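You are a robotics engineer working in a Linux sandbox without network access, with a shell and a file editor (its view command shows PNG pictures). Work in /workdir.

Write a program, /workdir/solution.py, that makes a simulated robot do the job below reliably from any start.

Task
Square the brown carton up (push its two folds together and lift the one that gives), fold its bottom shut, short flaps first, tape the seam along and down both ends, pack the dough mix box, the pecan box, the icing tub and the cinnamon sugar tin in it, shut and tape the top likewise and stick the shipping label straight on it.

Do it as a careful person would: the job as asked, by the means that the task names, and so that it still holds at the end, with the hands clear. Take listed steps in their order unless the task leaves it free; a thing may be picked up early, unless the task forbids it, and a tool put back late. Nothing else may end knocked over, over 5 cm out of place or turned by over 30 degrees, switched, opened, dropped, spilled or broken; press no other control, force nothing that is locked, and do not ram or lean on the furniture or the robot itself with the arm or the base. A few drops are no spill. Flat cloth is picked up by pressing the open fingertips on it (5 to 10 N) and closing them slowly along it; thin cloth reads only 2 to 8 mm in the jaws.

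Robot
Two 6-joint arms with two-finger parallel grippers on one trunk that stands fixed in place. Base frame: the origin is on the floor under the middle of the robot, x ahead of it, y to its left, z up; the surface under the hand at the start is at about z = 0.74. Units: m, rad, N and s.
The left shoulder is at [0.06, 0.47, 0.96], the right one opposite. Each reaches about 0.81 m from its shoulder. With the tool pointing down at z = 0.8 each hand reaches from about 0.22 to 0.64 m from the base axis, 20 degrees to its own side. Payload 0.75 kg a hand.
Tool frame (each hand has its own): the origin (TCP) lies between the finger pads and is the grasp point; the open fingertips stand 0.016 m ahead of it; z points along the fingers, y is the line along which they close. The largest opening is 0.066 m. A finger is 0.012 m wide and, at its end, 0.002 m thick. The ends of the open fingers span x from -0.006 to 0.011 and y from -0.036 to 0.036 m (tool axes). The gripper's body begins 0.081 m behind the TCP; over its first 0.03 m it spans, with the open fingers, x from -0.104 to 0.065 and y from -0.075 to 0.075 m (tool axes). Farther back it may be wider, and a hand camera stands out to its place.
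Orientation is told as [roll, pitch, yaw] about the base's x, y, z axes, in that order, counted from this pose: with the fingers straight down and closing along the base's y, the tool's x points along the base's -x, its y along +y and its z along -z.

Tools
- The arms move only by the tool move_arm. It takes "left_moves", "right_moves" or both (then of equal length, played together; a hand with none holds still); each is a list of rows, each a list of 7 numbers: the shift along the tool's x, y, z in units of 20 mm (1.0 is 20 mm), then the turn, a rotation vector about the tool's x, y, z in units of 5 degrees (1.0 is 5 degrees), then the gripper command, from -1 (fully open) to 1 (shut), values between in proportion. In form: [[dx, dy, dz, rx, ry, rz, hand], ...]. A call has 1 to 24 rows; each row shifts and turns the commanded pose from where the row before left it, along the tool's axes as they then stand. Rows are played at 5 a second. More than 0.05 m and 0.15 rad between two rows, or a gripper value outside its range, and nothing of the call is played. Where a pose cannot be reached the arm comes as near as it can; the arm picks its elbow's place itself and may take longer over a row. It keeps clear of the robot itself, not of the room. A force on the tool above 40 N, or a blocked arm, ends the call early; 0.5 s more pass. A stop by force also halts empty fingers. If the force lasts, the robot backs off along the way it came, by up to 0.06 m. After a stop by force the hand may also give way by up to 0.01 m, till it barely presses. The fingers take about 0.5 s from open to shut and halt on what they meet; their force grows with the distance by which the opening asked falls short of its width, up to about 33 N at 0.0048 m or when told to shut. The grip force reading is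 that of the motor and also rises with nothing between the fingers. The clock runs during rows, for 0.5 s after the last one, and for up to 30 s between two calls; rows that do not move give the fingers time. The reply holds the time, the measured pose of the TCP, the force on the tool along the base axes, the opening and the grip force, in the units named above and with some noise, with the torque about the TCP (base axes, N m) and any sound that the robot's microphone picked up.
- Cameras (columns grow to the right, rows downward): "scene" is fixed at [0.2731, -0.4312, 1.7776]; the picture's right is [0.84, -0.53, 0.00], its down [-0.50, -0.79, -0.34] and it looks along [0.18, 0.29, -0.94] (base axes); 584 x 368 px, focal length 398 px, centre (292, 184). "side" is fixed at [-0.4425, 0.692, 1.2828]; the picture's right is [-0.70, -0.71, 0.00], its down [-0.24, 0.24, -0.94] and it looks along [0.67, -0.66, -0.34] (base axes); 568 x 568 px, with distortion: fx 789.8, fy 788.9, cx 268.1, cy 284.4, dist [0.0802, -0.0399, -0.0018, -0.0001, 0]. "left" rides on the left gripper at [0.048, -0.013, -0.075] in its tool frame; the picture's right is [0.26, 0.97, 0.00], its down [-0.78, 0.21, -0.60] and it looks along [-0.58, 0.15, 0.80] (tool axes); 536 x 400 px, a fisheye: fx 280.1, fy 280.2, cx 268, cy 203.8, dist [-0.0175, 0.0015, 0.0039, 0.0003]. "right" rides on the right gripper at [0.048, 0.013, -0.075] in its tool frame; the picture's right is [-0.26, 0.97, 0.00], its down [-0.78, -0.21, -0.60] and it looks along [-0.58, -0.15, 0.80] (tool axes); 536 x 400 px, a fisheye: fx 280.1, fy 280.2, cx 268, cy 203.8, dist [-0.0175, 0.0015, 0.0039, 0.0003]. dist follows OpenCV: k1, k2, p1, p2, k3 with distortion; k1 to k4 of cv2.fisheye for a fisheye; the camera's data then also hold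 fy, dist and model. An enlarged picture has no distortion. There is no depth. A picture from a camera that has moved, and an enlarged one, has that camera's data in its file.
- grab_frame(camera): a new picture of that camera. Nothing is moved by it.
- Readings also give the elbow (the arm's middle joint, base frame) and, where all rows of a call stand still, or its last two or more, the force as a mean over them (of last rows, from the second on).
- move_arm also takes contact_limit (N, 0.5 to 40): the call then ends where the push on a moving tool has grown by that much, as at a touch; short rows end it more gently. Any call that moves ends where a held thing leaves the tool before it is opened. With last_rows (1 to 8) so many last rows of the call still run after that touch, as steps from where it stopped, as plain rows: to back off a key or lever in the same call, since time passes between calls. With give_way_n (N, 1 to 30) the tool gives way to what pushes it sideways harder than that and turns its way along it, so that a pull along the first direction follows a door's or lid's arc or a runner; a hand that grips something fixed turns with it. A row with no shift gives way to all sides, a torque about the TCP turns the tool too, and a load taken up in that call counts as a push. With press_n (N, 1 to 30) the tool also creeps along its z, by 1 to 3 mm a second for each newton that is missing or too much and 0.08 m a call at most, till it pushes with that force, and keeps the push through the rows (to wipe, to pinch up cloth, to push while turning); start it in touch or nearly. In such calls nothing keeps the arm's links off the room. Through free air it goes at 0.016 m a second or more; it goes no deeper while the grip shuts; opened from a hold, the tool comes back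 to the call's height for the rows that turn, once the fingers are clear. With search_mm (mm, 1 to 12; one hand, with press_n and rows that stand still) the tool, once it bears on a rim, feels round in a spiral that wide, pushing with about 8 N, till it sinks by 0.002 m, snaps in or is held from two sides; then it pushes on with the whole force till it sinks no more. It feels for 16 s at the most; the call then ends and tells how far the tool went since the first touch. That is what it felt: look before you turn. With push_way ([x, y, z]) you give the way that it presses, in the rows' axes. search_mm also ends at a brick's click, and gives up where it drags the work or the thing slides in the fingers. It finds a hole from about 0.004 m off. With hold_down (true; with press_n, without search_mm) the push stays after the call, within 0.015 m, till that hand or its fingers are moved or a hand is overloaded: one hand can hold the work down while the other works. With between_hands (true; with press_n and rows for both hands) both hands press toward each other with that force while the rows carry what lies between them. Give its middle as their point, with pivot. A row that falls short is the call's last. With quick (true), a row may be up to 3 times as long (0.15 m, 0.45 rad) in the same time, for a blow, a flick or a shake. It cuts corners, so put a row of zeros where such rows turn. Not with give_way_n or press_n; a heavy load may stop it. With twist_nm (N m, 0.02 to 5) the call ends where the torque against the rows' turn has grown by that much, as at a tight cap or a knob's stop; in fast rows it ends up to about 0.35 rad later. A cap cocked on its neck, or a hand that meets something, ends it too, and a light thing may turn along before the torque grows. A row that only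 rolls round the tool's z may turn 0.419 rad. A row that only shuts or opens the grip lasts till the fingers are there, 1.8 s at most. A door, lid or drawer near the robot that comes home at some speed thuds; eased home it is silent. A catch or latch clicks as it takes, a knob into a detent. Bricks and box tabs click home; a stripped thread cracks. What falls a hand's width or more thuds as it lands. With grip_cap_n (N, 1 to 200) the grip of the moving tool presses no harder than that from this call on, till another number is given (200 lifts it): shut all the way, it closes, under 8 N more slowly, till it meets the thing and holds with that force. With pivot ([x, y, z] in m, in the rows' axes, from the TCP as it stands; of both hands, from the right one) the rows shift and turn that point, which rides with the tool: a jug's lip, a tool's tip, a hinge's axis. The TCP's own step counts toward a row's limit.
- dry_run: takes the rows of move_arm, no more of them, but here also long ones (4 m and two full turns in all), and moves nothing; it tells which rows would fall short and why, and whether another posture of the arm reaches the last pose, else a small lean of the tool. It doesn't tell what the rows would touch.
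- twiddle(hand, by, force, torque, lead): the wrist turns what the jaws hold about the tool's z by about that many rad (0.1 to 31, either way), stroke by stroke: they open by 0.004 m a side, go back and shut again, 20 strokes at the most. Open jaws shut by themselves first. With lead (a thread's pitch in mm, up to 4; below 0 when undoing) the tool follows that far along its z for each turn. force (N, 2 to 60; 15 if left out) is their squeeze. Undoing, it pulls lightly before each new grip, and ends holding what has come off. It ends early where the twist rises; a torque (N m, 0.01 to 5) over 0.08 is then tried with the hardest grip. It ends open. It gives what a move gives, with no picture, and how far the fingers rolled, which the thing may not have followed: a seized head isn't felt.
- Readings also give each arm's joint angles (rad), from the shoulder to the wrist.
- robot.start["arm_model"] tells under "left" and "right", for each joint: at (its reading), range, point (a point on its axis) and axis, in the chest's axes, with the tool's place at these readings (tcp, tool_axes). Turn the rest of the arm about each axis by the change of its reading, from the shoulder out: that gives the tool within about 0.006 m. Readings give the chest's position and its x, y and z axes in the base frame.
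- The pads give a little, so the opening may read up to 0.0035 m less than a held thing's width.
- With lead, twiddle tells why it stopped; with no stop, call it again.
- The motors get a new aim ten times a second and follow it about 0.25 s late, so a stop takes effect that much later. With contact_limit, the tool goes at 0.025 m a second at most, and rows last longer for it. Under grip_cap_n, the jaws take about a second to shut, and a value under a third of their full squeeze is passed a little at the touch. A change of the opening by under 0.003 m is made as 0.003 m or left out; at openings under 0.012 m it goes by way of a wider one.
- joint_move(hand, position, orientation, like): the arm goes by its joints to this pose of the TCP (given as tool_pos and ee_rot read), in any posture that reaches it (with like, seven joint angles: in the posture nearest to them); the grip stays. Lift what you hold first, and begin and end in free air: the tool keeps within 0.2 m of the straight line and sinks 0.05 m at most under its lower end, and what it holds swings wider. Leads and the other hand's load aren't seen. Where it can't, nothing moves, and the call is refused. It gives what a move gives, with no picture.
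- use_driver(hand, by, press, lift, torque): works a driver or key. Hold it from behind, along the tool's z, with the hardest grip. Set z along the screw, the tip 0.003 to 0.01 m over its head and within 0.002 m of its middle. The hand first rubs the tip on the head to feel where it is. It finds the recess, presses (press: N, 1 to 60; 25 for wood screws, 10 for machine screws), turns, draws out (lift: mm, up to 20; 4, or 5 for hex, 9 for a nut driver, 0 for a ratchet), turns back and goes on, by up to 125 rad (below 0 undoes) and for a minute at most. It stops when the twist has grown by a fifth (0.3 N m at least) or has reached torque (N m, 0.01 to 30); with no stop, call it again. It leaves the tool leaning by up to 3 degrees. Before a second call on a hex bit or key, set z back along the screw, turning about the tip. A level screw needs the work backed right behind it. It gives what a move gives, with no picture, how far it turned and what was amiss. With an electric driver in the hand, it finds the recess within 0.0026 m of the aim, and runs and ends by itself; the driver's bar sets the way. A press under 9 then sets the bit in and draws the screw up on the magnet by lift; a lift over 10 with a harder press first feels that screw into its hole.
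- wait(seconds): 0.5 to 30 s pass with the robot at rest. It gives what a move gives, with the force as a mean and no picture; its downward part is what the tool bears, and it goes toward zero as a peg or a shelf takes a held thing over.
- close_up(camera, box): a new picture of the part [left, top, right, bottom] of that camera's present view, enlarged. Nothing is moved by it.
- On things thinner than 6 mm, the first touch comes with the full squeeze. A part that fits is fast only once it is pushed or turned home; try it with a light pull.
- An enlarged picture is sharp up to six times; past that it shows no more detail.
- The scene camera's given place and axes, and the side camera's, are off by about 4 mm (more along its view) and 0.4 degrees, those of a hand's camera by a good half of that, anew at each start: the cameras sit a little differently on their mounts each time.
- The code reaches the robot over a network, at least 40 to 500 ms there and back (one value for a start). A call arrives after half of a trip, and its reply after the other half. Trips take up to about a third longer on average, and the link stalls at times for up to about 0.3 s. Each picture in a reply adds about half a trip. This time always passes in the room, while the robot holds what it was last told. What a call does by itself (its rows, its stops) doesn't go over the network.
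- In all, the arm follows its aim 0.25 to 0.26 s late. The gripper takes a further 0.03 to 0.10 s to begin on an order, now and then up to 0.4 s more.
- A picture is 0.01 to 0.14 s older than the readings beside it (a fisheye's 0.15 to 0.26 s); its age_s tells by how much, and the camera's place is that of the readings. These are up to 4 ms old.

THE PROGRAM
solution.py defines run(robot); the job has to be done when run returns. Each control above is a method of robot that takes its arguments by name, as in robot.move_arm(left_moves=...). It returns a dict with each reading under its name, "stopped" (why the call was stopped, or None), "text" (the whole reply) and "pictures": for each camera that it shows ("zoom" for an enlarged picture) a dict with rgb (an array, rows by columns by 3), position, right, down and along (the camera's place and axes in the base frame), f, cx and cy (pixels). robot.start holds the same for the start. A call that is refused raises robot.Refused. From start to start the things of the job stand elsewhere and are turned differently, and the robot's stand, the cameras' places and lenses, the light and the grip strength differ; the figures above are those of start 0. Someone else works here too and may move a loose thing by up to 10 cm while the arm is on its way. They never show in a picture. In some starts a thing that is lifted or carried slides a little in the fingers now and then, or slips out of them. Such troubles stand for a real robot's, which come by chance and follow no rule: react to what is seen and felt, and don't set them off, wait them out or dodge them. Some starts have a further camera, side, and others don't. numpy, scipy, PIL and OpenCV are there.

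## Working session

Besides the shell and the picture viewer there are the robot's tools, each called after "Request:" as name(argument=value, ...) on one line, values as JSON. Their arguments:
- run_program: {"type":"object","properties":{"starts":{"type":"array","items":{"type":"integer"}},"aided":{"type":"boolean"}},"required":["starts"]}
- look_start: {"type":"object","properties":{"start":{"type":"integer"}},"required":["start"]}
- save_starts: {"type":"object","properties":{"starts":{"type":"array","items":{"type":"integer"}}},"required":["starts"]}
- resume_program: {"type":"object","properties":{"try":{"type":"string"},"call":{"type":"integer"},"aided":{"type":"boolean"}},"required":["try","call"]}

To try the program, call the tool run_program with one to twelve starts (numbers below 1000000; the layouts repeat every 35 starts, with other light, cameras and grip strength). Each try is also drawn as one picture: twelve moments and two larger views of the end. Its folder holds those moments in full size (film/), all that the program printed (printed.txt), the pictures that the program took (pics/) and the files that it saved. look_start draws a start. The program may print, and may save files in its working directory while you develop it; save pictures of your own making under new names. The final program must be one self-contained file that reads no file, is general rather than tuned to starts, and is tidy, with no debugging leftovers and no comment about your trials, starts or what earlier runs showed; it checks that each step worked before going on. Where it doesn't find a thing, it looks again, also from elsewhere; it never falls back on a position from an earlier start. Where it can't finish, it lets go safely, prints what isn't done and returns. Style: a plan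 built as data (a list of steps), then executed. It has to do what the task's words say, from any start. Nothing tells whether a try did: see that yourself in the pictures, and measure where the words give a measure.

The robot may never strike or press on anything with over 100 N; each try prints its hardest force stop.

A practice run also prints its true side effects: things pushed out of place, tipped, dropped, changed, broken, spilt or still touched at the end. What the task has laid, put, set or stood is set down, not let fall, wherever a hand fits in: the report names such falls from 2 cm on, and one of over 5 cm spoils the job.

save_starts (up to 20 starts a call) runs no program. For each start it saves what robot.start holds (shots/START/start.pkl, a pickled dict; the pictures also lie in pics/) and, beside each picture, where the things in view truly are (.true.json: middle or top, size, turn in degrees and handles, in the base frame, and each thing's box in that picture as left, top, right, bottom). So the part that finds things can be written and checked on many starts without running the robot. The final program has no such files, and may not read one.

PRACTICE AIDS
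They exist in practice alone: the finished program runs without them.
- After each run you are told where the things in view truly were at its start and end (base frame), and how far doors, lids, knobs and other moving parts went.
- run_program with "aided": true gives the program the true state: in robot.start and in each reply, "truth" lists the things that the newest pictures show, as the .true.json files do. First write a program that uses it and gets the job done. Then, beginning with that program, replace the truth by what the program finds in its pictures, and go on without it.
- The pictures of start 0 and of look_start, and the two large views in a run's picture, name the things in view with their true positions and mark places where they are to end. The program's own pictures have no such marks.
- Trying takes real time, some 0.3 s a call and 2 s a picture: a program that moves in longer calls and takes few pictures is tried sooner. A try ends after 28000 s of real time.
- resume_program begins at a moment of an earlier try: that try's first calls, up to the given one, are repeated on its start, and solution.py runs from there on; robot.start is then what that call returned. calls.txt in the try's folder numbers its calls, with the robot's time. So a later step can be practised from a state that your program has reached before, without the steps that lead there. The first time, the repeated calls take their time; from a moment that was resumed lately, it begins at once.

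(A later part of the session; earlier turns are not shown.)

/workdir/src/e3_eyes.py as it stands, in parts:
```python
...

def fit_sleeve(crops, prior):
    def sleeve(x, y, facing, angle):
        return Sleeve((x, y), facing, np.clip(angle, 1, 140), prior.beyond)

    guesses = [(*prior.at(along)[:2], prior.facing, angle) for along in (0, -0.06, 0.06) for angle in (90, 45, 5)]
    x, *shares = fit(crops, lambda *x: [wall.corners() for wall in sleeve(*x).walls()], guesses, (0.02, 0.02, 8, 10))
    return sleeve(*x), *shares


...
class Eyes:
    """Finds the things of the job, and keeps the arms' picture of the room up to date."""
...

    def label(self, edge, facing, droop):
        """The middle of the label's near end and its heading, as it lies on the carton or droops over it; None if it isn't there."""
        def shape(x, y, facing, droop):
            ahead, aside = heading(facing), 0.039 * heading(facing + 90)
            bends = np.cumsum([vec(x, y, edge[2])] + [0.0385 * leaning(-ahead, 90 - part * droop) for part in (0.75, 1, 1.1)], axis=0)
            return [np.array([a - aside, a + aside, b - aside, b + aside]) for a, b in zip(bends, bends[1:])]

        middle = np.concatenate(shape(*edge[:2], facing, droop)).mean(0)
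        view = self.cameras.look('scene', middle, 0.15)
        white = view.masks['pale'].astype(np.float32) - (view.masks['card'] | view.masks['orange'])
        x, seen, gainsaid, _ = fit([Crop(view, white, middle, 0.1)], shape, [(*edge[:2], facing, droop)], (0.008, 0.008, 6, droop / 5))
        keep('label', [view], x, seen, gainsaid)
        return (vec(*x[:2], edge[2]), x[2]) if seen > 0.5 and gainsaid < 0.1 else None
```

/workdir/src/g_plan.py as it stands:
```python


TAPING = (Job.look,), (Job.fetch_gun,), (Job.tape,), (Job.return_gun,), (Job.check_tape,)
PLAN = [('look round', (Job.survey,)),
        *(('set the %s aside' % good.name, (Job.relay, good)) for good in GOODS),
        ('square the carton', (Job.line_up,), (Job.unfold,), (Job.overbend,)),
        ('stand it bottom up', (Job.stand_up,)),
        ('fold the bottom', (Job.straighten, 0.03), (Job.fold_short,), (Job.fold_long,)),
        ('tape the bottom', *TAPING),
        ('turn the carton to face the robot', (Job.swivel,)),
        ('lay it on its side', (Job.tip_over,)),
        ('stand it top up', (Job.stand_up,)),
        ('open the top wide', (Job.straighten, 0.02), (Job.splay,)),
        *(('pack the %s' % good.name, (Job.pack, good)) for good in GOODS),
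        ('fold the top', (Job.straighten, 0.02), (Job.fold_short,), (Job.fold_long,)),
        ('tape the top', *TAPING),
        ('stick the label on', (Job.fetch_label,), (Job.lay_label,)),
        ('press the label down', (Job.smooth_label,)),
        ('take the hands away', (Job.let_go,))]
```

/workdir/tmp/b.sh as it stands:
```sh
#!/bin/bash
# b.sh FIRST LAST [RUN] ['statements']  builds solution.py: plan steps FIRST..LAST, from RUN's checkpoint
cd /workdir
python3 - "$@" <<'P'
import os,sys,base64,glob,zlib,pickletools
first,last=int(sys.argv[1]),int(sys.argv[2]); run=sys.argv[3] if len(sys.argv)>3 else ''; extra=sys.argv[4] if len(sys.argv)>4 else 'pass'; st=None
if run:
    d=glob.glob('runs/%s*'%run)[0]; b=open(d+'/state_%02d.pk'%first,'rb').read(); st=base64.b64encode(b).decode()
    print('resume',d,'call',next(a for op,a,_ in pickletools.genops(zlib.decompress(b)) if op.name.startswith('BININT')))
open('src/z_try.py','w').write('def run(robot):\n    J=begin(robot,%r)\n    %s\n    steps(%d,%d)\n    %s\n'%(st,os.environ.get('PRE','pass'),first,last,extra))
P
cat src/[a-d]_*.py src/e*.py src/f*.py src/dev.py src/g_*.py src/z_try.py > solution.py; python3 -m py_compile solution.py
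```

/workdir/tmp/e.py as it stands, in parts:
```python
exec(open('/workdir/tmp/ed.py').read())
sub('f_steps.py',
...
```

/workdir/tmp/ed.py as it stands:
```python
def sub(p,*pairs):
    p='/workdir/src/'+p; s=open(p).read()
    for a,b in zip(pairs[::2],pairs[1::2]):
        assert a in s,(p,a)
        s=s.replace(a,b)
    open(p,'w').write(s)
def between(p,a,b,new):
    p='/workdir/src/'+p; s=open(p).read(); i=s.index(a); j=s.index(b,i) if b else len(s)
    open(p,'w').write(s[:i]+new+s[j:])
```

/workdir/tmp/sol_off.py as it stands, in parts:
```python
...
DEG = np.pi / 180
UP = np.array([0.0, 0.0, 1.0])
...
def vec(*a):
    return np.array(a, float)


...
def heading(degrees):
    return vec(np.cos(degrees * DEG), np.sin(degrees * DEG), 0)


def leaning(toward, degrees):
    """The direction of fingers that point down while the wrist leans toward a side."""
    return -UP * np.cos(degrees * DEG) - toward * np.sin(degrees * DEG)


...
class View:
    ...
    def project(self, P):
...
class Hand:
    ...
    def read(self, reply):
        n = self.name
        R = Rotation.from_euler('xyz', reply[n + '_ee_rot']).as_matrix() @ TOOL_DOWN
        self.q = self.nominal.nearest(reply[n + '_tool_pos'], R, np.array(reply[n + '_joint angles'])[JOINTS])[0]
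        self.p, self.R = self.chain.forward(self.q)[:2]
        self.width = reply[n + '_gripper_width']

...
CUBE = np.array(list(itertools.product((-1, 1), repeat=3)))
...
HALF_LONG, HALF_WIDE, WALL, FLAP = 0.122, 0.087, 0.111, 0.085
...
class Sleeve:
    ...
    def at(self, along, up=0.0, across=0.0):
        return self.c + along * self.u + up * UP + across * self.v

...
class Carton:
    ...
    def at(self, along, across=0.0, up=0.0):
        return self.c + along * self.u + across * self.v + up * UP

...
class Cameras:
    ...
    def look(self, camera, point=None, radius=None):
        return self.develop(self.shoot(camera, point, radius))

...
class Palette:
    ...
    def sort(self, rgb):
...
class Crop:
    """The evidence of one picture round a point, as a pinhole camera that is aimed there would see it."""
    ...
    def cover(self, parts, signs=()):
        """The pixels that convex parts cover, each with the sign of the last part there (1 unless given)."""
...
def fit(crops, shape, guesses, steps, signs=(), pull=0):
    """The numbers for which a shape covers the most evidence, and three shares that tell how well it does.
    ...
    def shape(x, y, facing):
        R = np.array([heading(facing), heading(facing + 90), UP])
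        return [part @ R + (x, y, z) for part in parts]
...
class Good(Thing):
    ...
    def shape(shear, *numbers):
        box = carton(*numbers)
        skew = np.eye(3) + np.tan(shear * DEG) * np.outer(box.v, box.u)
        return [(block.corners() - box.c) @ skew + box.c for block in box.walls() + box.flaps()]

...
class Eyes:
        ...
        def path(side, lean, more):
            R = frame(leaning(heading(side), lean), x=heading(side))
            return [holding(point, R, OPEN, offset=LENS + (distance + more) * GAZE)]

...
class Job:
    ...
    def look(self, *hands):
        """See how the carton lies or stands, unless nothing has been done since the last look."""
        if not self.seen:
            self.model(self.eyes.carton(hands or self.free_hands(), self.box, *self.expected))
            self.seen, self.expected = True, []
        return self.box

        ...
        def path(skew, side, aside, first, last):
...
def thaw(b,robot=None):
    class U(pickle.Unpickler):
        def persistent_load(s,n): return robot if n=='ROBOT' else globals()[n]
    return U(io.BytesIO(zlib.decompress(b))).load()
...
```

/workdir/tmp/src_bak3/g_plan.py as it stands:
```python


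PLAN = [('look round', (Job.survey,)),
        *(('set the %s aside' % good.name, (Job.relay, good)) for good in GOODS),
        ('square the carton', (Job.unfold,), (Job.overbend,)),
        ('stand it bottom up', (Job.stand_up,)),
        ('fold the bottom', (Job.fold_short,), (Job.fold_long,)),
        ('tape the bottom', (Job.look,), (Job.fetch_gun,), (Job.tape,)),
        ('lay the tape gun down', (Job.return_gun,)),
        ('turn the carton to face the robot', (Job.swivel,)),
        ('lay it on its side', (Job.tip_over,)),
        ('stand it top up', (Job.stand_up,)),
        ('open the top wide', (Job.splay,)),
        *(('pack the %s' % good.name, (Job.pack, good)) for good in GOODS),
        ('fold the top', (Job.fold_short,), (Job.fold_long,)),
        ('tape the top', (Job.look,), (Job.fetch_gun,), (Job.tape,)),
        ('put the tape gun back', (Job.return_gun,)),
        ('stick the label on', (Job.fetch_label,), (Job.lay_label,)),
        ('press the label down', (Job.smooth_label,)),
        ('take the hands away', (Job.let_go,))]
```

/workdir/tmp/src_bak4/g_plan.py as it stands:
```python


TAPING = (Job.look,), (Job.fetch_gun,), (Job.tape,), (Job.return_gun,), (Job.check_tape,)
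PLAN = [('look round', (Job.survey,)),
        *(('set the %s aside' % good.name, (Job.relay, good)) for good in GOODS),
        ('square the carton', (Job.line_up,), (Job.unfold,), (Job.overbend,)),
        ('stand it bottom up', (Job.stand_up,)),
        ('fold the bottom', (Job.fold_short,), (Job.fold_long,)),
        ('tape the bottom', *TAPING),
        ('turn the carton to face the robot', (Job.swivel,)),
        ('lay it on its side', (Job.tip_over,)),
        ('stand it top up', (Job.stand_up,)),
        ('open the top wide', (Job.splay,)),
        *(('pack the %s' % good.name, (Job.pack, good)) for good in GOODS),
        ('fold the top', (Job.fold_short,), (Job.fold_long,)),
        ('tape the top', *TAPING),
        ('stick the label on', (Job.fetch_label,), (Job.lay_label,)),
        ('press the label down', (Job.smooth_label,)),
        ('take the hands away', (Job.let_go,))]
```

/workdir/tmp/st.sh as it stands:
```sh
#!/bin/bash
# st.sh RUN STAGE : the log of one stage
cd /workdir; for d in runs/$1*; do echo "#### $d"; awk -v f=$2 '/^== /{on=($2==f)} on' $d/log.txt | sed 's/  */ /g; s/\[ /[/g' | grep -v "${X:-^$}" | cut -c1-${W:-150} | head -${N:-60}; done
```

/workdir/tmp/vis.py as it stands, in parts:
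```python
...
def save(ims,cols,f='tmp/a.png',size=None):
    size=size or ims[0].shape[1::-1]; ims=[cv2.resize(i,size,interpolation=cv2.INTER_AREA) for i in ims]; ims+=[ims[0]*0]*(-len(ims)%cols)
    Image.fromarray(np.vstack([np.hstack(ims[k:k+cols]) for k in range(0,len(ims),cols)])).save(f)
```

```bash
cd /workdir; W=170 N=26 tmp/st.sh 134_start213 5; W=190 N=40 tmp/st.sh 134_start218 19; W=170 tmp/st.sh 134_start231 19;  W=170 tmp/st.sh 134_start231 20
```

```text
#### runs/134_start213
== 5 square the carton #178
 Sleeve [0.453 -0.087 0.6 1. ] [0.96 0.02 0.1 ] | BOX457,-83,742/y-89/t0
approach 
approach l (-0.025,S0,0,0,(0,0.045),24,0) m1.54 | r (-0.025,S0,0,0,(0,0.045),5) m1.86
 Sleeve [0.454 -0.087 0.6 1. ] [0.92 0.01 0.03] | BOX457,-83,742/y-89/t0
 floor left 1.9
 floor left 2.1
 floor right 4.4
 floor right 4.3
pushed #223 |l e[-54 -41 4] F[-10 14 3] w65.9 |r e[-14 45 3] F[-7 -4 3] w65.9 BOX439,-119,742/y-80/t0
k6 0.0049 #225 |l e[-43 -35 3] F[11 -12 -7] w65.5 |r e[-14 38 1] F[11 4 -6] w65.9 BOX439,-121,742/y-79/t0
UNF #226 the fold does not give @ unfold:1391
failed #228 |l e[-10 -8 1] F[-13 12 3] w65.9 |r e[-2 11 1] F[2 1 5] w65.9 
 Sleeve [0.435 -0.126 10.6 1. ] [0.96 0.02 0.09] | BOX439,-121,742/y-79/t0
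approach 
UNF #244 there is no room for the hands at the folds @ unfold:1377 approach:1245 plan:1372
failed #245 |l e[0 0 0] F[-2 6 -1] w65.5 |r e[-1 -1 0] F[5 0 4] w65.9 
 Sleeve [0.435 -0.127 10.6 1. ] [0.96 0.02 0.1 ] | BOX439,-121,742/y-79/t0
approach 
UNF #259 there is no room for the hands at the folds @ unfold:1377 approach:1245 plan:1372
failed #260 |l e[-1 0 0] F[-2 7 -1] w65.5 |r e[0 0 0] F[5 0 4] w65.9 
 Sleeve [0.435 -0.124 10.6 1. ] [0.96 0.02 0.1 ] | BOX439,-121,742/y-79/t0
approach 
UNF #274 there is no room for the hands at the folds @ unfold:1377 approach:1245 plan:1372
failed #275 |l e[-1 0 1] F[-4 6 -1] w65.5 |r e[-1 -1 0] F[6 -2 3] w65.9 
 Sleeve [0.436 -0.125 10.36 1. ] [0.96 0.02 0.1 ] | BOX439,-121,742/y-79/t0
#### runs/134_start218
== 19 stick the label on #1083
label l (-36,-1,30) m3.32
pinched #1096 |l e[2 2 3] F[7 -9 -7] w0.0 FEED618,90/y-56 LAB598,77,825/y-56/t0 cin36,-55,-69/0 dou-43,-45,-70/0 ici-37,57,-75/0 pec38,51,-78/0 rb90
approach l (-36,-1,40) m1.69
 REFUSED it found no way there; nothing moved [50 43 46 2 42 15] from [53 41 62 -37 44 -72]
 Carton [0.395 -0.165 44.24 90. 90. 90. 90. ] [0.68 0.05 0.13] | BOX454,-112,797/y-45/t90 LAB376,-215,968/y-135/t52 lw92
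 label [0.329 -0.208 -41.92 50.388] [0.95 0.03] | BOX454,-112,797/y-45/t90 LAB380,-213,920/y-135/t51 lw92
 label [0.355 -0.185 -45.64 51.612] [0.64 0.33] | BOX454,-112,797/y-45/t90 LAB403,-194,921/y-138/t51 lw92
UNF #1112 the label is not in the hand @ lay_label:2027
failed #1113 |l e[0 0 -2] F[16 -20 -2] w0.0 Kb90 Kt90 LAB403,-194,921/y-138/t51
 Carton [0.396 -0.17 44.72 90. 90. 90. 90. ] [0.9 0.06 0.11] | BOX454,-112,797/y-45/t90 LAB249,53,1013/y118/t93 lw92
 label feeder [0.5559 0.0606 15. ] 0.66 0.42
 label feeder [0.5544 0.0615 15.3 ] 0.66 0.42
 label feeder [0.6892 0.0549 72.5 ] 0.68 0.27
 label feeder [0.4915 0.1499 1.2 ] 0.54 0.37
 label feeder [0.6137 0.0865 28.3 ] 0.57 0.33
 (-36, -1, 40) fl1 room -1.93@7 q5 76@2 jump 0.12 gap 45@1 [] q[56 69 12 123 -85 7]
 (-36, -1, 40) fl0 room -1.93@7 q5 74@2 jump 0.12 gap 45@1 [] q[56 69 12 -57 84 -173]
 (-36, -1, 30) fl1 room -2.00@7 q5 79@2 jump 0.11 gap 24@1 [] q[57 71 12 115 -86 4]
 (-36, -1, 30) fl0 room -2.00@7 q5 77@2 jump 0.11 gap 24@1 [] q[57 71 12 -65 85 -176]
UNF #1158 the left hand has no free way within its reach @ fetch_label:1994 reach_for:1692 plan:1985 choose:2181 choose:500
failed #1159 |l e[0 0 -1] F[8 -5 -4] w65.8 FEED618,90/y-56 LAB505,271,840/y109/t97 rt90
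 Carton [0.396 -0.17 45.2 90. 90. 90. 90. ] [0.9 0.06 0.11] | BOX454,-112,797/y-45/t90 LAB236,53,1012/y124/t79 lw92
 label feeder [0.7001 0.1226 -83.5 ] 0.73 0.37
 label feeder [0.7001 0.1226 -83.5 ] 0.72 0.37
 (12, 1, 40) fl1 room 0.24@2 q5 42@2 jump 0.21 gap -13@2 ['leaflet'] q[14 56 60 -121 -42 -9]
 (12, 1, 30) fl1 room 0.22@2 q5 44@2 jump 0.22 gap -14@2 ['leaflet'] q[12 57 64 -102 -44 -25]
 (12, 1, 30) fl0 room 0.01@7 q5 43@2 jump 0.22 gap -14@2 ['leaflet'] q[8 40 65 63 52 174]
 (12, 1, 20) fl1 room 0.17@2 q5 50@4 jump 0.22 gap -17@2 ['leaflet'] q[11 60 65 -87 -50 -37]
UNF #1193 the left hand has no free way within its reach @ fetch_label:1994 reach_for:1700 plan:1985 choose:2181 choose:500
failed #1194 |l e[1 1 0] F[5 -5 -6] w65.8 Fb90 Ft90 LAB544,177,841/y152/t98 cin35,-55,-69/0 dou-44,-45,-70/0 ici-36,57,-75/0 pec39,51,-78/0
 Carton [0.396 -0.17 45.2 90. 90. 90. 90. ] [0.9 0.06 0.11] | BOX454,-112,797/y-45/t90 LAB251,54,1012/y102/t98 lw92
 (12, 1, 40) fl1 room 0.33@2 q5 32@2 jump 0.22 gap -3@2 ['leaflet'] q[16 51 70 -116 -32 -9]
 (12, 1, 30) fl1 room 0.31@2 q5 35@2 jump 0.23 gap -5@2 ['leaflet'] q[14 52 74 -91 -35 -32]
 (12, 1, 30) fl0 room 0.03@7 q5 34@2 jump 0.23 gap -5@2 ['leaflet'] q[10 33 77 67 41 173]
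 (12, 1, 20) fl1 room 0.26@2 q5 42@4 jump 0.23 gap -6@2 ['leaflet'] q[13 55 76 -74 -43 -47]
UNF #1215 the left hand has no free way within its reach @ fetch_label:1994 reach_for:1692 plan:1985 choose:2181 choose:500
failed #1216 Kb90 LAB250,507,984/y157/t92 rb90
 Carton [0.397 -0.17 45.2 90. 90. 90. 90. ] [0.9 0.16 0.12] | BOX454,-112,797/y-45/t90 LAB240,32,1020/y25/t118 lw92
UNF #1229 the carton is not to be seen as it should be @ fetch_label:1989 look:1237 carton:1099
#### runs/134_start231
== 19 stick the label on #886
label l (12,1,20) m3.92
pinched #897 |l e[1 -1 2] F[5 -5 -5] w0.4 FEED546,243/y-85 LAB521,240,822/y-85/t0 cin41,-58,-69/0 dou-38,-50,-70/0 ici-31,52,-75/0 pec45,49,-78/0
approach l (12,1,25) m1.98
 Carton [0.398 -0.176 42.8 90. 90. 90. 90. ] [0.81 0.07 0.16] | BOX466,-118,797/y-48/t90 LAB375,-208,955/y-139/t40 lw91
 label [0.342 -0.179 -47.7 37.296] [0.86 0. ] | BOX466,-118,797/y-48/t90 LAB379,-207,916/y-139/t39 lw91
 label [0.336 -0.175 -48.42 36.432] [0.83 0.02] | BOX466,-118,797/y-48/t90 LAB378,-204,911/y-141/t39 lw91
 label [0.343 -0.175 -46.2 36.216] [0.81 0.05] | BOX466,-118,797/y-48/t90 LAB385,-204,912/y-142/t39 lw91
 label [0.335 -0.182 -48.42 36. ] [0.83 0.04] | BOX466,-118,797/y-48/t90 LAB384,-205,911/y-145/t39 lw91
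laid #918 |l e[1 -1 0] F[3 -4 3] w0.4 BOX466,-117,797/y-48/t90 Fb90 Ft90 Kb90 LAB377,-200,865/y-145/t3
#### runs/134_start231
== 20 press the label down #921
 Carton [0.398 -0.177 40.8 90. 90. 90. 90. ] [0.83 0.17 0.15] | BOX466,-117,797/y-48/t90 LAB376,-198,856/y-145/t2 lw91
approach r (15,1) m1.96
 Carton [0.399 -0.178 41.28 90. 90. 90. 90. ] [0.83 0.16 0.11] | BOX466,-117,797/y-48/t90 LAB376,-198,856/y-145/t2 lw91
pressed #948 |l e[0 -2 1] F[0 2 -1] w65.9 |r e[0 0 1] F[7 3 -2] w39.8 LAB376,-198,855/y-145/t0 cin42,-57,-69/0 dou-37,-49,-70/0 ici-31,53,-75/0 pec46,50,-78/0 rb90
pressed #957 |r e[0 -1 0] F[7 4 -2] w39.8 
pressed #966 |r e[0 0 1] F[4 3 0] w39.8 lb90 lw91
 label [0.339 -0.154 -54.06 0. ] [0.91 0.03] | BOX466,-117,797/y-48/t90 LAB376,-198,855/y-145/t0 lw91
```

```bash
cd /workdir; W=200 N=22 X='vuz' tmp/st.sh 134_start239 8; grep -h "^   seam\|UNF" runs/134_start218/log.txt | cut -c1-150 | head -5
```

```text
#### runs/134_start239
== 8 tape the bottom #375
 Carton [0.412 -0.184 52.96 90. 90. 90. 90. ] [0.85 0.03 0.12] | BOX357,-261,881/y-37/t90 lw92
 MOVED tape gun [-0.0076 0.0016 0. ]
gun r (0,0,15) m2.00
gun #396 |r e[-3 0 -6] F[10 -7 -5] w21.7 GUN-248,-334,128/t5
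tape l (48,45) m1.97 | r (4,-15,-70) m1.95
UNF #477 the right arm was stopped on its way: stopped (right hand): the held thing left the tool; @ return_gun:1958 travel:543 <genexpr>:543 jump:324
failed #478 |r e[0 0 0] F[0 1 -5] w0.0 *thud GUN-404,-368,-151/t90
 Carton [0.412 -0.184 52.96 90. 90. 90. 90. ] [0.94 0.03 0.09] | BOX357,-261,881/y-37/t90 lw92
 tape gun [0.5168 -0.7479 95.9 ] 0.38 0.06
 tape gun [0.5219 -0.7453 103.7 ] 0.38 0.06
 (0, 0, 5) fl1 room 0.04@4 q5 48@2 jump 0.33 gap -36@2 ['carton', 'flaps'] q[42 21 86 173 -72 94]
 (0, 0, 5) fl0 room 0.61@2 q5 51@2 jump 0.33 gap -36@2 ['carton', 'flaps'] q[42 35 96 -9 51 -83]
 (-7, 0, 5) fl0 room 0.60@2 q5 52@2 jump 0.33 gap -36@2 ['carton', 'flaps'] q[42 36 95 -8 52 -76]
 (-7, 0, 5) fl1 room 0.04@4 q5 48@2 jump 0.33 gap -36@2 ['carton', 'flaps'] q[42 21 86 173 -73 101]
UNF #509 the right hand has no free way within its reach @ return_gun:1955 take_gun:1807 reach_for:1692 plan:1804 choose:2181 choose:500
failed #510 |l e[0 -1 1] F[-1 5 -2] w66.1 lb90 lw92
 Carton [0.413 -0.185 53.44 90. 90. 90. 90. ] [0.94 0.03 0.09] | BOX357,-261,881/y-37/t90 lw92
 (7, 0, 5) fl1 room 0.04@4 q5 47@2 jump 0.33 gap -36@2 ['carton', 'flaps'] q[41 21 86 173 -71 86]
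 (7, 0, 5) fl0 room 0.60@2 q5 51@2 jump 0.33 gap -36@2 ['carton', 'flaps'] q[41 35 96 -9 51 -91]
 (0, 0, 5) fl1 room 0.04@4 q5 48@2 jump 0.32 gap -36@2 ['carton', 'flaps'] q[41 21 85 173 -72 93]
 (0, 0, 5) fl0 room 0.60@2 q5 52@2 jump 0.32 gap -36@2 ['carton', 'flaps'] q[41 36 95 -9 52 -84]
   seam 99999999999999999999999 99998310000000000000000 27547788857899999999997
   seam 99999999999999999400000 99999999999999999300000 98998697998988999800000
UNF #933 the seam is not taped all along @ check_tape:1972
   seam 99999999999999999999999 99999999999999999999999 57957989897987999999799
UNF #1112 the label is not in the hand @ lay_label:2027
```

```bash
cd /workdir; cat > tmp/t_lab.py <<'E'
import os,glob,sys
from PIL import Image
fs=[os.path.abspath(f) for p in sys.argv[1:] for f in sorted(glob.glob('/workdir/runs/'+p))]
os.chdir('/workdir/tmp'); exec(open('sol_off.py').read()); ims=[]
for f in fs:
    D=thaw(open(f,'rb').read()); v=D['views'][0]; x=D['x']; t=D['true'].get('shipping label'); print(os.path.basename(f),np.round(x,3),t and (t['yaw'],t['tilt']))
    n,Jb=thaw(open(os.path.dirname(f)+'/state_01.pk','rb').read()); m=Jb.eyes.cameras.palettes['scene'].sort(v.rgb)
    im=v.rgb.copy(); w=m['pale']; im[w]=im[w]*0.6+(0,100,0); c=m['card']|m['orange']; im[c]=im[c]*0.6+(90,0,0)
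    H,W=im.shape[:2]; ims.append(np.vstack([v.rgb[30:-30,W//2-150:W//2+150],im[30:-30,W//2-150:W//2+150]]))
Image.fromarray(np.hstack(ims)).save('/workdir/tmp/a.png')
E
python3 tmp/t_lab.py '134_start218/view_11*_label.pk' '134_start231/view_090*_label.pk'
```

```text
view_1109_label.pk [  0.329  -0.208 -41.92   50.388] (-135.0, 51)
view_1112_label.pk [  0.355  -0.185 -45.64   51.612] (-138.0, 51)
```

View /workdir/tmp/a.png

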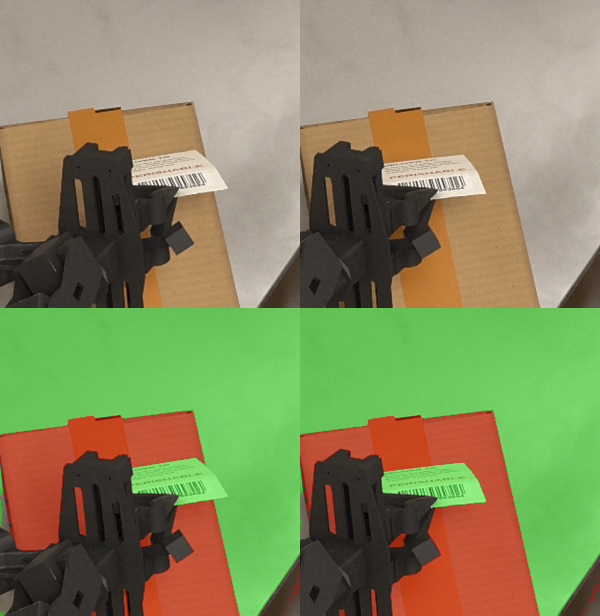

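```bash
cd /workdir; python3 tmp/t_lab.py '134_start231/view_09*_label.pk'; grep -h "^   label \[" runs/12[89]*/log.txt runs/134*/log.txt | sed 's/  */ /g; s/BOX[-0-9,]*//; s/lw.*//; s/LAB[-0-9,]*//' | awk '{print}' | cut -c8-90 | wc -l
```

```text
view_0910_label.pk [  0.342  -0.179 -47.7    37.296] (-139.0, 39)
view_0912_label.pk [  0.336  -0.175 -48.42   36.432] (-141.0, 39)
view_0914_label.pk [  0.343  -0.175 -46.2    36.216] (-142.0, 39)
view_0916_label.pk [  0.335  -0.182 -48.42   36.   ] (-145.0, 39)
view_0973_label.pk [  0.339  -0.154 -54.06    0.   ] (-145.0, 0)
46
```

View /workdir/tmp/a.png

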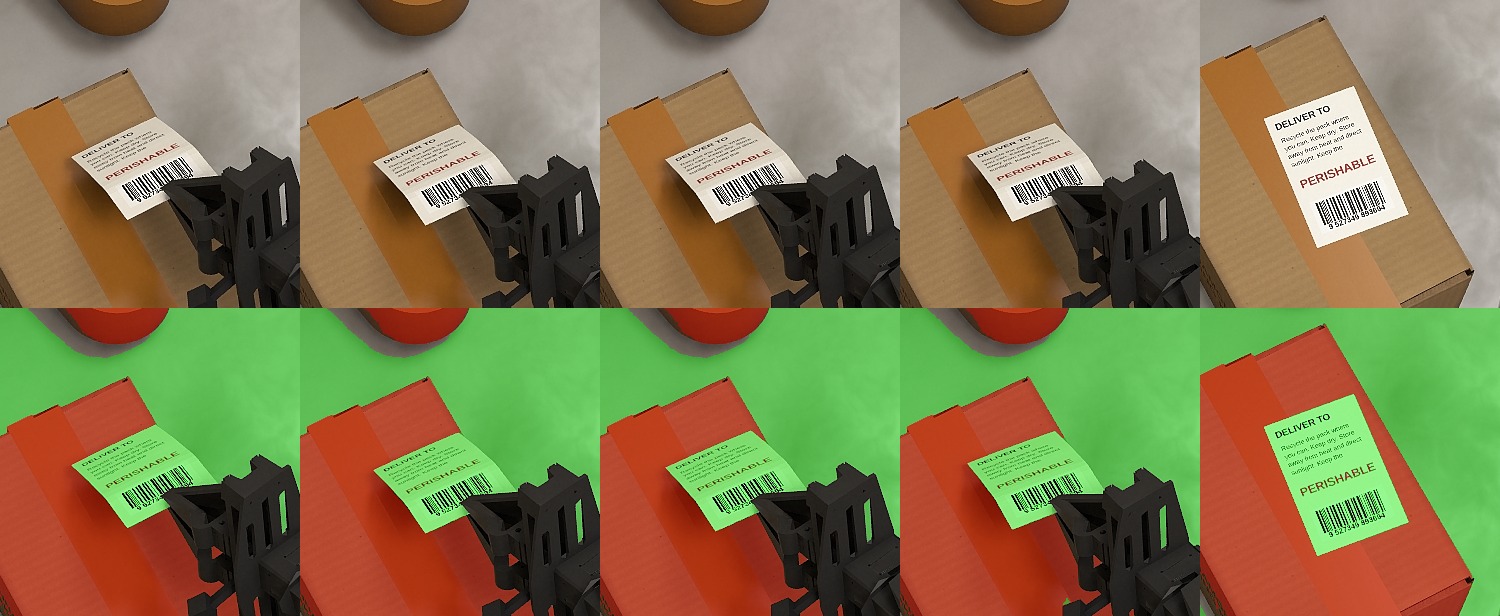

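```bash
cd /workdir; python3 - <<'E'
exec(open('/workdir/tmp/ed.py').read())
s=open('/workdir/src/e3_eyes.py').read(); i=s.index("    def label(self, edge")
s=s[:i]+'''    def label(self, box, edge, droop):
        """The middle of the label's near end and its heading, as it lies on the carton or droops over it; None if it isn't there."""
        def shape(x, y, facing, droop):
            ahead, aside = heading(facing), 0.039 * heading(facing + 90)
            bends = np.cumsum([vec(x, y, edge[2])] + [0.0385 * leaning(-ahead, 90 - part * droop) for part in (0.75, 1, 1.1)], axis=0)
            return [np.array([a - aside, a + aside, b - aside, b + aside]) for a, b in zip(bends, bends[1:])]

        middle = np.concatenate(shape(*edge[:2], box.facing - 90, droop)).mean(0)
        view = self.cameras.look('scene', middle, 0.15)
        facing = reading_direction(view, middle, box.facing - 90)
        crop = Crop(view, view.masks['pale'].astype(np.float32) - (view.masks['card'] | view.masks['orange']), middle, 0.1)
        before_carton = crop.cover([box.c + (CUBE * (HALF_WIDE - 0.005, HALF_LONG - 0.005, WALL / 2) - WALL / 2 * UP) @ box.R.T])
        crop.values = np.minimum(crop.values, before_carton)
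        x, seen, gainsaid, _ = fit([crop], shape, [(*edge[:2], facing, droop)], (0.008, 0.008, 0, droop / 8), pull=vec(3e4, 3e4, 0, 20))
        keep('label', [view], x, seen, gainsaid)
        return (vec(*x[:2], edge[2]), facing) if seen > 0.2 and gainsaid < 0.15 else None
'''
s=s.replace('def fit_sleeve(','''def reading_direction(view, middle, guess):
    """The heading, near a guess, that runs square to the printed lines of a white sheet round a point."""
    grid = np.stack(np.meshgrid(*[np.arange(-0.06, 0.06, 0.0004)] * 2, 0), -1)[:, :, 0]
    uv = view.project(middle + grid).astype(np.float32)
    grey = cv2.remap(view.rgb[..., 1], uv, None, cv2.INTER_CUBIC)
    paper = cv2.morphologyEx(cv2.remap(view.masks['pale'].astype(np.uint8), uv, None, cv2.INTER_NEAREST), cv2.MORPH_CLOSE, np.ones((13, 13)))
    ink = cv2.morphologyEx(grey, cv2.MORPH_BLACKHAT, np.ones((13, 13))) * cv2.erode(paper, np.ones((5, 5)))

    def sharpness(facing):
        rows = cv2.warpAffine(ink.astype(np.float32), cv2.getRotationMatrix2D((150, 150), facing, 1), ink.shape).sum(0)
        return np.sum((rows[3:] - rows[:-3]) ** 2)

    return max(guess + np.arange(-25, 25, 0.25), key=sharpness)


def fit_sleeve(''')
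open('/workdir/src/e3_eyes.py','w').write(s)
E
tmp/b.sh 0 21; cp solution.py tmp/sol_off.py
cat > tmp/t_lab2.py <<'E'
import os,glob,sys
os.chdir('/workdir/tmp'); exec(open('sol_off.py').read()); R=[]
def keep(tag,v,x,*r): R[:]=r
last=None
for f in sorted(glob.glob('../runs/1[23]*/view_*_label.pk')):
    D=thaw(open(f,'rb').read()); v=D['views'][0]; x=D['x']; T=D['true']; t=T.get('shipping label'); b=D['box']; d=os.path.dirname(f)
    if d!=last:
        try: n,Jb=thaw(open(d+'/state_01.pk','rb').read())
        except Exception: continue
    v.masks=Jb.eyes.cameras.palettes['scene'].sort(v.rgb); Jb.eyes.cameras.look=lambda *a:v
    if x[3]: p=round((x[3]-11)/5)*5; edge=b.at(0.1*np.cos((p+11)*DEG)-0.057,-0.041,0.1*np.sin((p+11)*DEG)+0.031)-0.014*leaning(b.u,90-p)
    else: p=-11; edge=b.at(0.057,-0.041,0.005)
    r=Eyes.label(Jb.eyes,b,edge,p+11); tc=(np.array(t['centre'])-b.c)@b.R*1000
    print(('\n'+d[8:] if d!=last else ' '),'[%s old%+.0f new%s s%.2f g%.2f v%s/%.0f]'%('h' if x[3] else 'L',x[2]-90-t['yaw'],r and '%+.1f'%(r[1]-90-t['yaw']),*R,r and '%.0f'%(((r[0]+0.05*heading(r[1])-b.c)@b.v)*1000),tc[0]),end=''); last=d
E
python3 tmp/t_lab2.py
```

```text
124_start67 [h old-1 new+0.3 s0.87 g0.02 v-40/-41]  [L old-0 new+0.1 s0.95 g0.03 v-40/-39]
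128_start115 [h old+0 new-0.5 s0.84 g0.03 v-43/-35]  [L old-1 new-1.3 s0.93 g0.03 v-40/-33]
128_start125 [h old+1 new+0.7 s0.77 g0.01 v-43/-46]  [h old-0 new+0.2 s0.83 g0.01 v-39/-41]  [L old+0 new-0.1 s0.88 g0.04 v-39/-42]
128_start140 [h old+0 new-0.1 s0.92 g0.02 v-42/-37]  [L old-0 new-0.0 s0.96 g0.02 v-42/-38]
129_start112 [h old+1 new+0.7 s0.93 g0.02 v-38/-41]  [L old+1 new+0.2 s0.95 g0.03 v-39/-42]
129_start128 [h old-0 new+0.2 s0.75 g0.04 v-41/-45]  [h old-1 new-0.0 s0.80 g0.01 v-38/-41]  [L old-1 new-0.2 s0.93 g0.02 v-40/-42]
129_start132 [h old-0 new-0.2 s0.86 g0.03 v-41/-42]  [L old+0 new+0.5 s0.90 g0.03 v-41/-42]
134_start214 [h old+2 new+0.8 s0.74 g0.00 v-42/-46]  [h old+3 new+0.0 s0.80 g0.02 v-37/-40]  [h old-1 new+0.3 s0.75 g0.03 v-38/-41]  [h old+1 new+0.8 s0.85 g0.02 v-25/-29]  [L old+1 new+0.5 s0.93 g0.03 v-26/-29]
134_start216 [h old+1 new+0.1 s0.80 g0.00 v-38/-40]  [h old+1 new+0.6 s0.84 g0.00 v-35/-36]  [h old+2 new+0.6 s0.77 g0.00 v-38/-42]  [L old+1 new+0.3 s0.94 g0.03 v-41/-44]
134_start218 [h old+3 new-0.3 s0.53 g0.01 v-37/-41]  [h old+2 newNone s0.53 g0.36 vNone/-12]
134_start219 [h old-0 new+0.0 s0.92 g0.03 v-42/-35]  [h old+1 new+0.8 s0.92 g0.02 v-39/-31]  [h old-0 new+0.5 s0.94 g0.02 v-45/-39]  [h old+0 new+0.3 s0.93 g0.02 v-37/-30]  [L old-1 new+0.0 s0.93 g0.03 v-41/-34]
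134_start224 [h old+1 new+0.5 s0.92 g0.02 v-41/-37]  [L old+0 new-0.0 s0.95 g0.02 v-40/-36]
134_start226 [h old+0 new+0.2 s0.58 g0.01 v-42/-47]  [L old-1 new-0.0 s0.95 g0.02 v-42/-46]
134_start228 [h old+1 new-0.2 s0.89 g0.02 v-44/-41]  [L old+1 new+0.0 s0.92 g0.03 v-41/-40]
134_start231 [h old+1 new+0.1 s0.63 g0.02 v-41/-35]  [h old+3 new+0.3 s0.67 g0.00 v-39/-33]  [h old+6 new+0.8 s0.70 g0.02 v-34/-28]  [h old+7 new+0.6 s0.71 g0.01 v-35/-30]  [L old+1 new+0.3 s0.91 g0.03 v-35/-30]
134_start232 [h old-1 new-0.2 s0.90 g0.03 v-43/-38]  [h old+0 new+0.5 s0.90 g0.03 v-40/-35]  [L old+0 new+0.3 s0.93 g0.02 v-39/-33]
134_start241 [h old-1 new-0.5 s0.73 g0.00 v-40/-38]  [L old-0 new-0.5 s0.95 g0.02 v-40/-38]
```

```bash
cd /workdir; wc src/*.py; cat tmp/b.sh; cat tmp/final.sh; cat tmp/ed.py
```

```text
   177    937   7100 src/a_geom.py
   194   1119   9272 src/b_arms.py
   182   1256   9434 src/c_room.py
   101    584   4366 src/d_carton.py
   178    779  10811 src/dev.py
   130    852   7105 src/e1_lens.py
   125    848   6372 src/e2_fit.py
   231   1673  13851 src/e3_eyes.py
   954   5775  50410 src/f_steps.py
    19    110   1066 src/g_plan.py
    12     44    405 src/h_run.py
     5      6     74 src/z_try.py
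  2308  13983 120266 total
#!/bin/bash
# b.sh FIRST LAST [RUN] ['statements']  builds solution.py: plan steps FIRST..LAST, from RUN's checkpoint
cd /workdir
python3 - "$@" <<'P'
import os,sys,base64,glob,zlib,pickletools
first,last=int(sys.argv[1]),int(sys.argv[2]); run=sys.argv[3] if len(sys.argv)>3 else ''; extra=sys.argv[4] if len(sys.argv)>4 else 'pass'; st=None
if run:
    d=glob.glob('runs/%s*'%run)[0]; b=open(d+'/state_%02d.pk'%first,'rb').read(); st=base64.b64encode(b).decode()
    print('resume',d,'call',next(a for op,a,_ in pickletools.genops(zlib.decompress(b)) if op.name.startswith('BININT')))
open('src/z_try.py','w').write('def run(robot):\n    J=begin(robot,%r)\n    %s\n    steps(%d,%d)\n    %s\n'%(st,os.environ.get('PRE','pass'),first,last,extra))
P
cat src/[a-d]_*.py src/e*.py src/f*.py src/dev.py src/g_*.py src/z_try.py > solution.py; python3 -m py_compile solution.py
#!/bin/bash
# builds the final solution.py (no dev code)
cd /workdir
cat src/[a-d]_*.py src/e*.py src/f*.py src/g_plan.py src/h_run.py | grep -vE '^\s*(if .*: |for .*: )?(see|note|tell|log|keep|failed)\(' | grep -v 'self.shots = shots' > solution.py
python3 -m py_compile solution.py && python3 - <<'P'
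import ast,builtins,re
src=open('/workdir/solution.py').read(); t=ast.parse(src)
defined=set(dir(builtins))
for n in ast.walk(t):
    if isinstance(n,(ast.FunctionDef,ast.ClassDef)): defined.add(n.name)
    elif isinstance(n,ast.Name) and isinstance(n.ctx,ast.Store): defined.add(n.id)
    elif isinstance(n,ast.arg): defined.add(n.arg)
    elif isinstance(n,ast.alias): defined.add((n.asname or n.name).split('.')[0])
    elif isinstance(n,ast.ExceptHandler) and n.name: defined.add(n.name)
used={n.id for n in ast.walk(t) if isinstance(n,ast.Name) and isinstance(n.ctx,ast.Load)}
attrs={n.attr for n in ast.walk(t) if isinstance(n,ast.Attribute) and isinstance(n.ctx,ast.Load)}
print('undefined',used-defined)
print('unused',sorted({n.name for n in ast.walk(t) if isinstance(n,(ast.FunctionDef,ast.ClassDef))}-used-attrs), sorted({n.id for n in ast.walk(t) if isinstance(n,ast.Name) and isinstance(n.ctx,ast.Store)}-used))
print('unread attrs',sorted({n.attr for n in ast.walk(t) if isinstance(n,ast.Attribute) and isinstance(n.ctx,ast.Store)}-attrs))
print('imports unused',[a.asname or a.name for n in ast.walk(t) if isinstance(n,(ast.Import,ast.ImportFrom)) for a in n.names if (a.asname or a.name).split('.')[0] not in used])
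print(len(src.split('\n')),'lines; longest',max(map(len,src.split('\n'))))
P
def sub(p,*pairs):
    p='/workdir/src/'+p; s=open(p).read()
    for a,b in zip(pairs[::2],pairs[1::2]):
        assert a in s,(p,a)
        s=s.replace(a,b)
    open(p,'w').write(s)
def between(p,a,b,new):
    p='/workdir/src/'+p; s=open(p).read(); i=s.index(a); j=s.index(b,i) if b else len(s)
    open(p,'w').write(s[:i]+new+s[j:])
```

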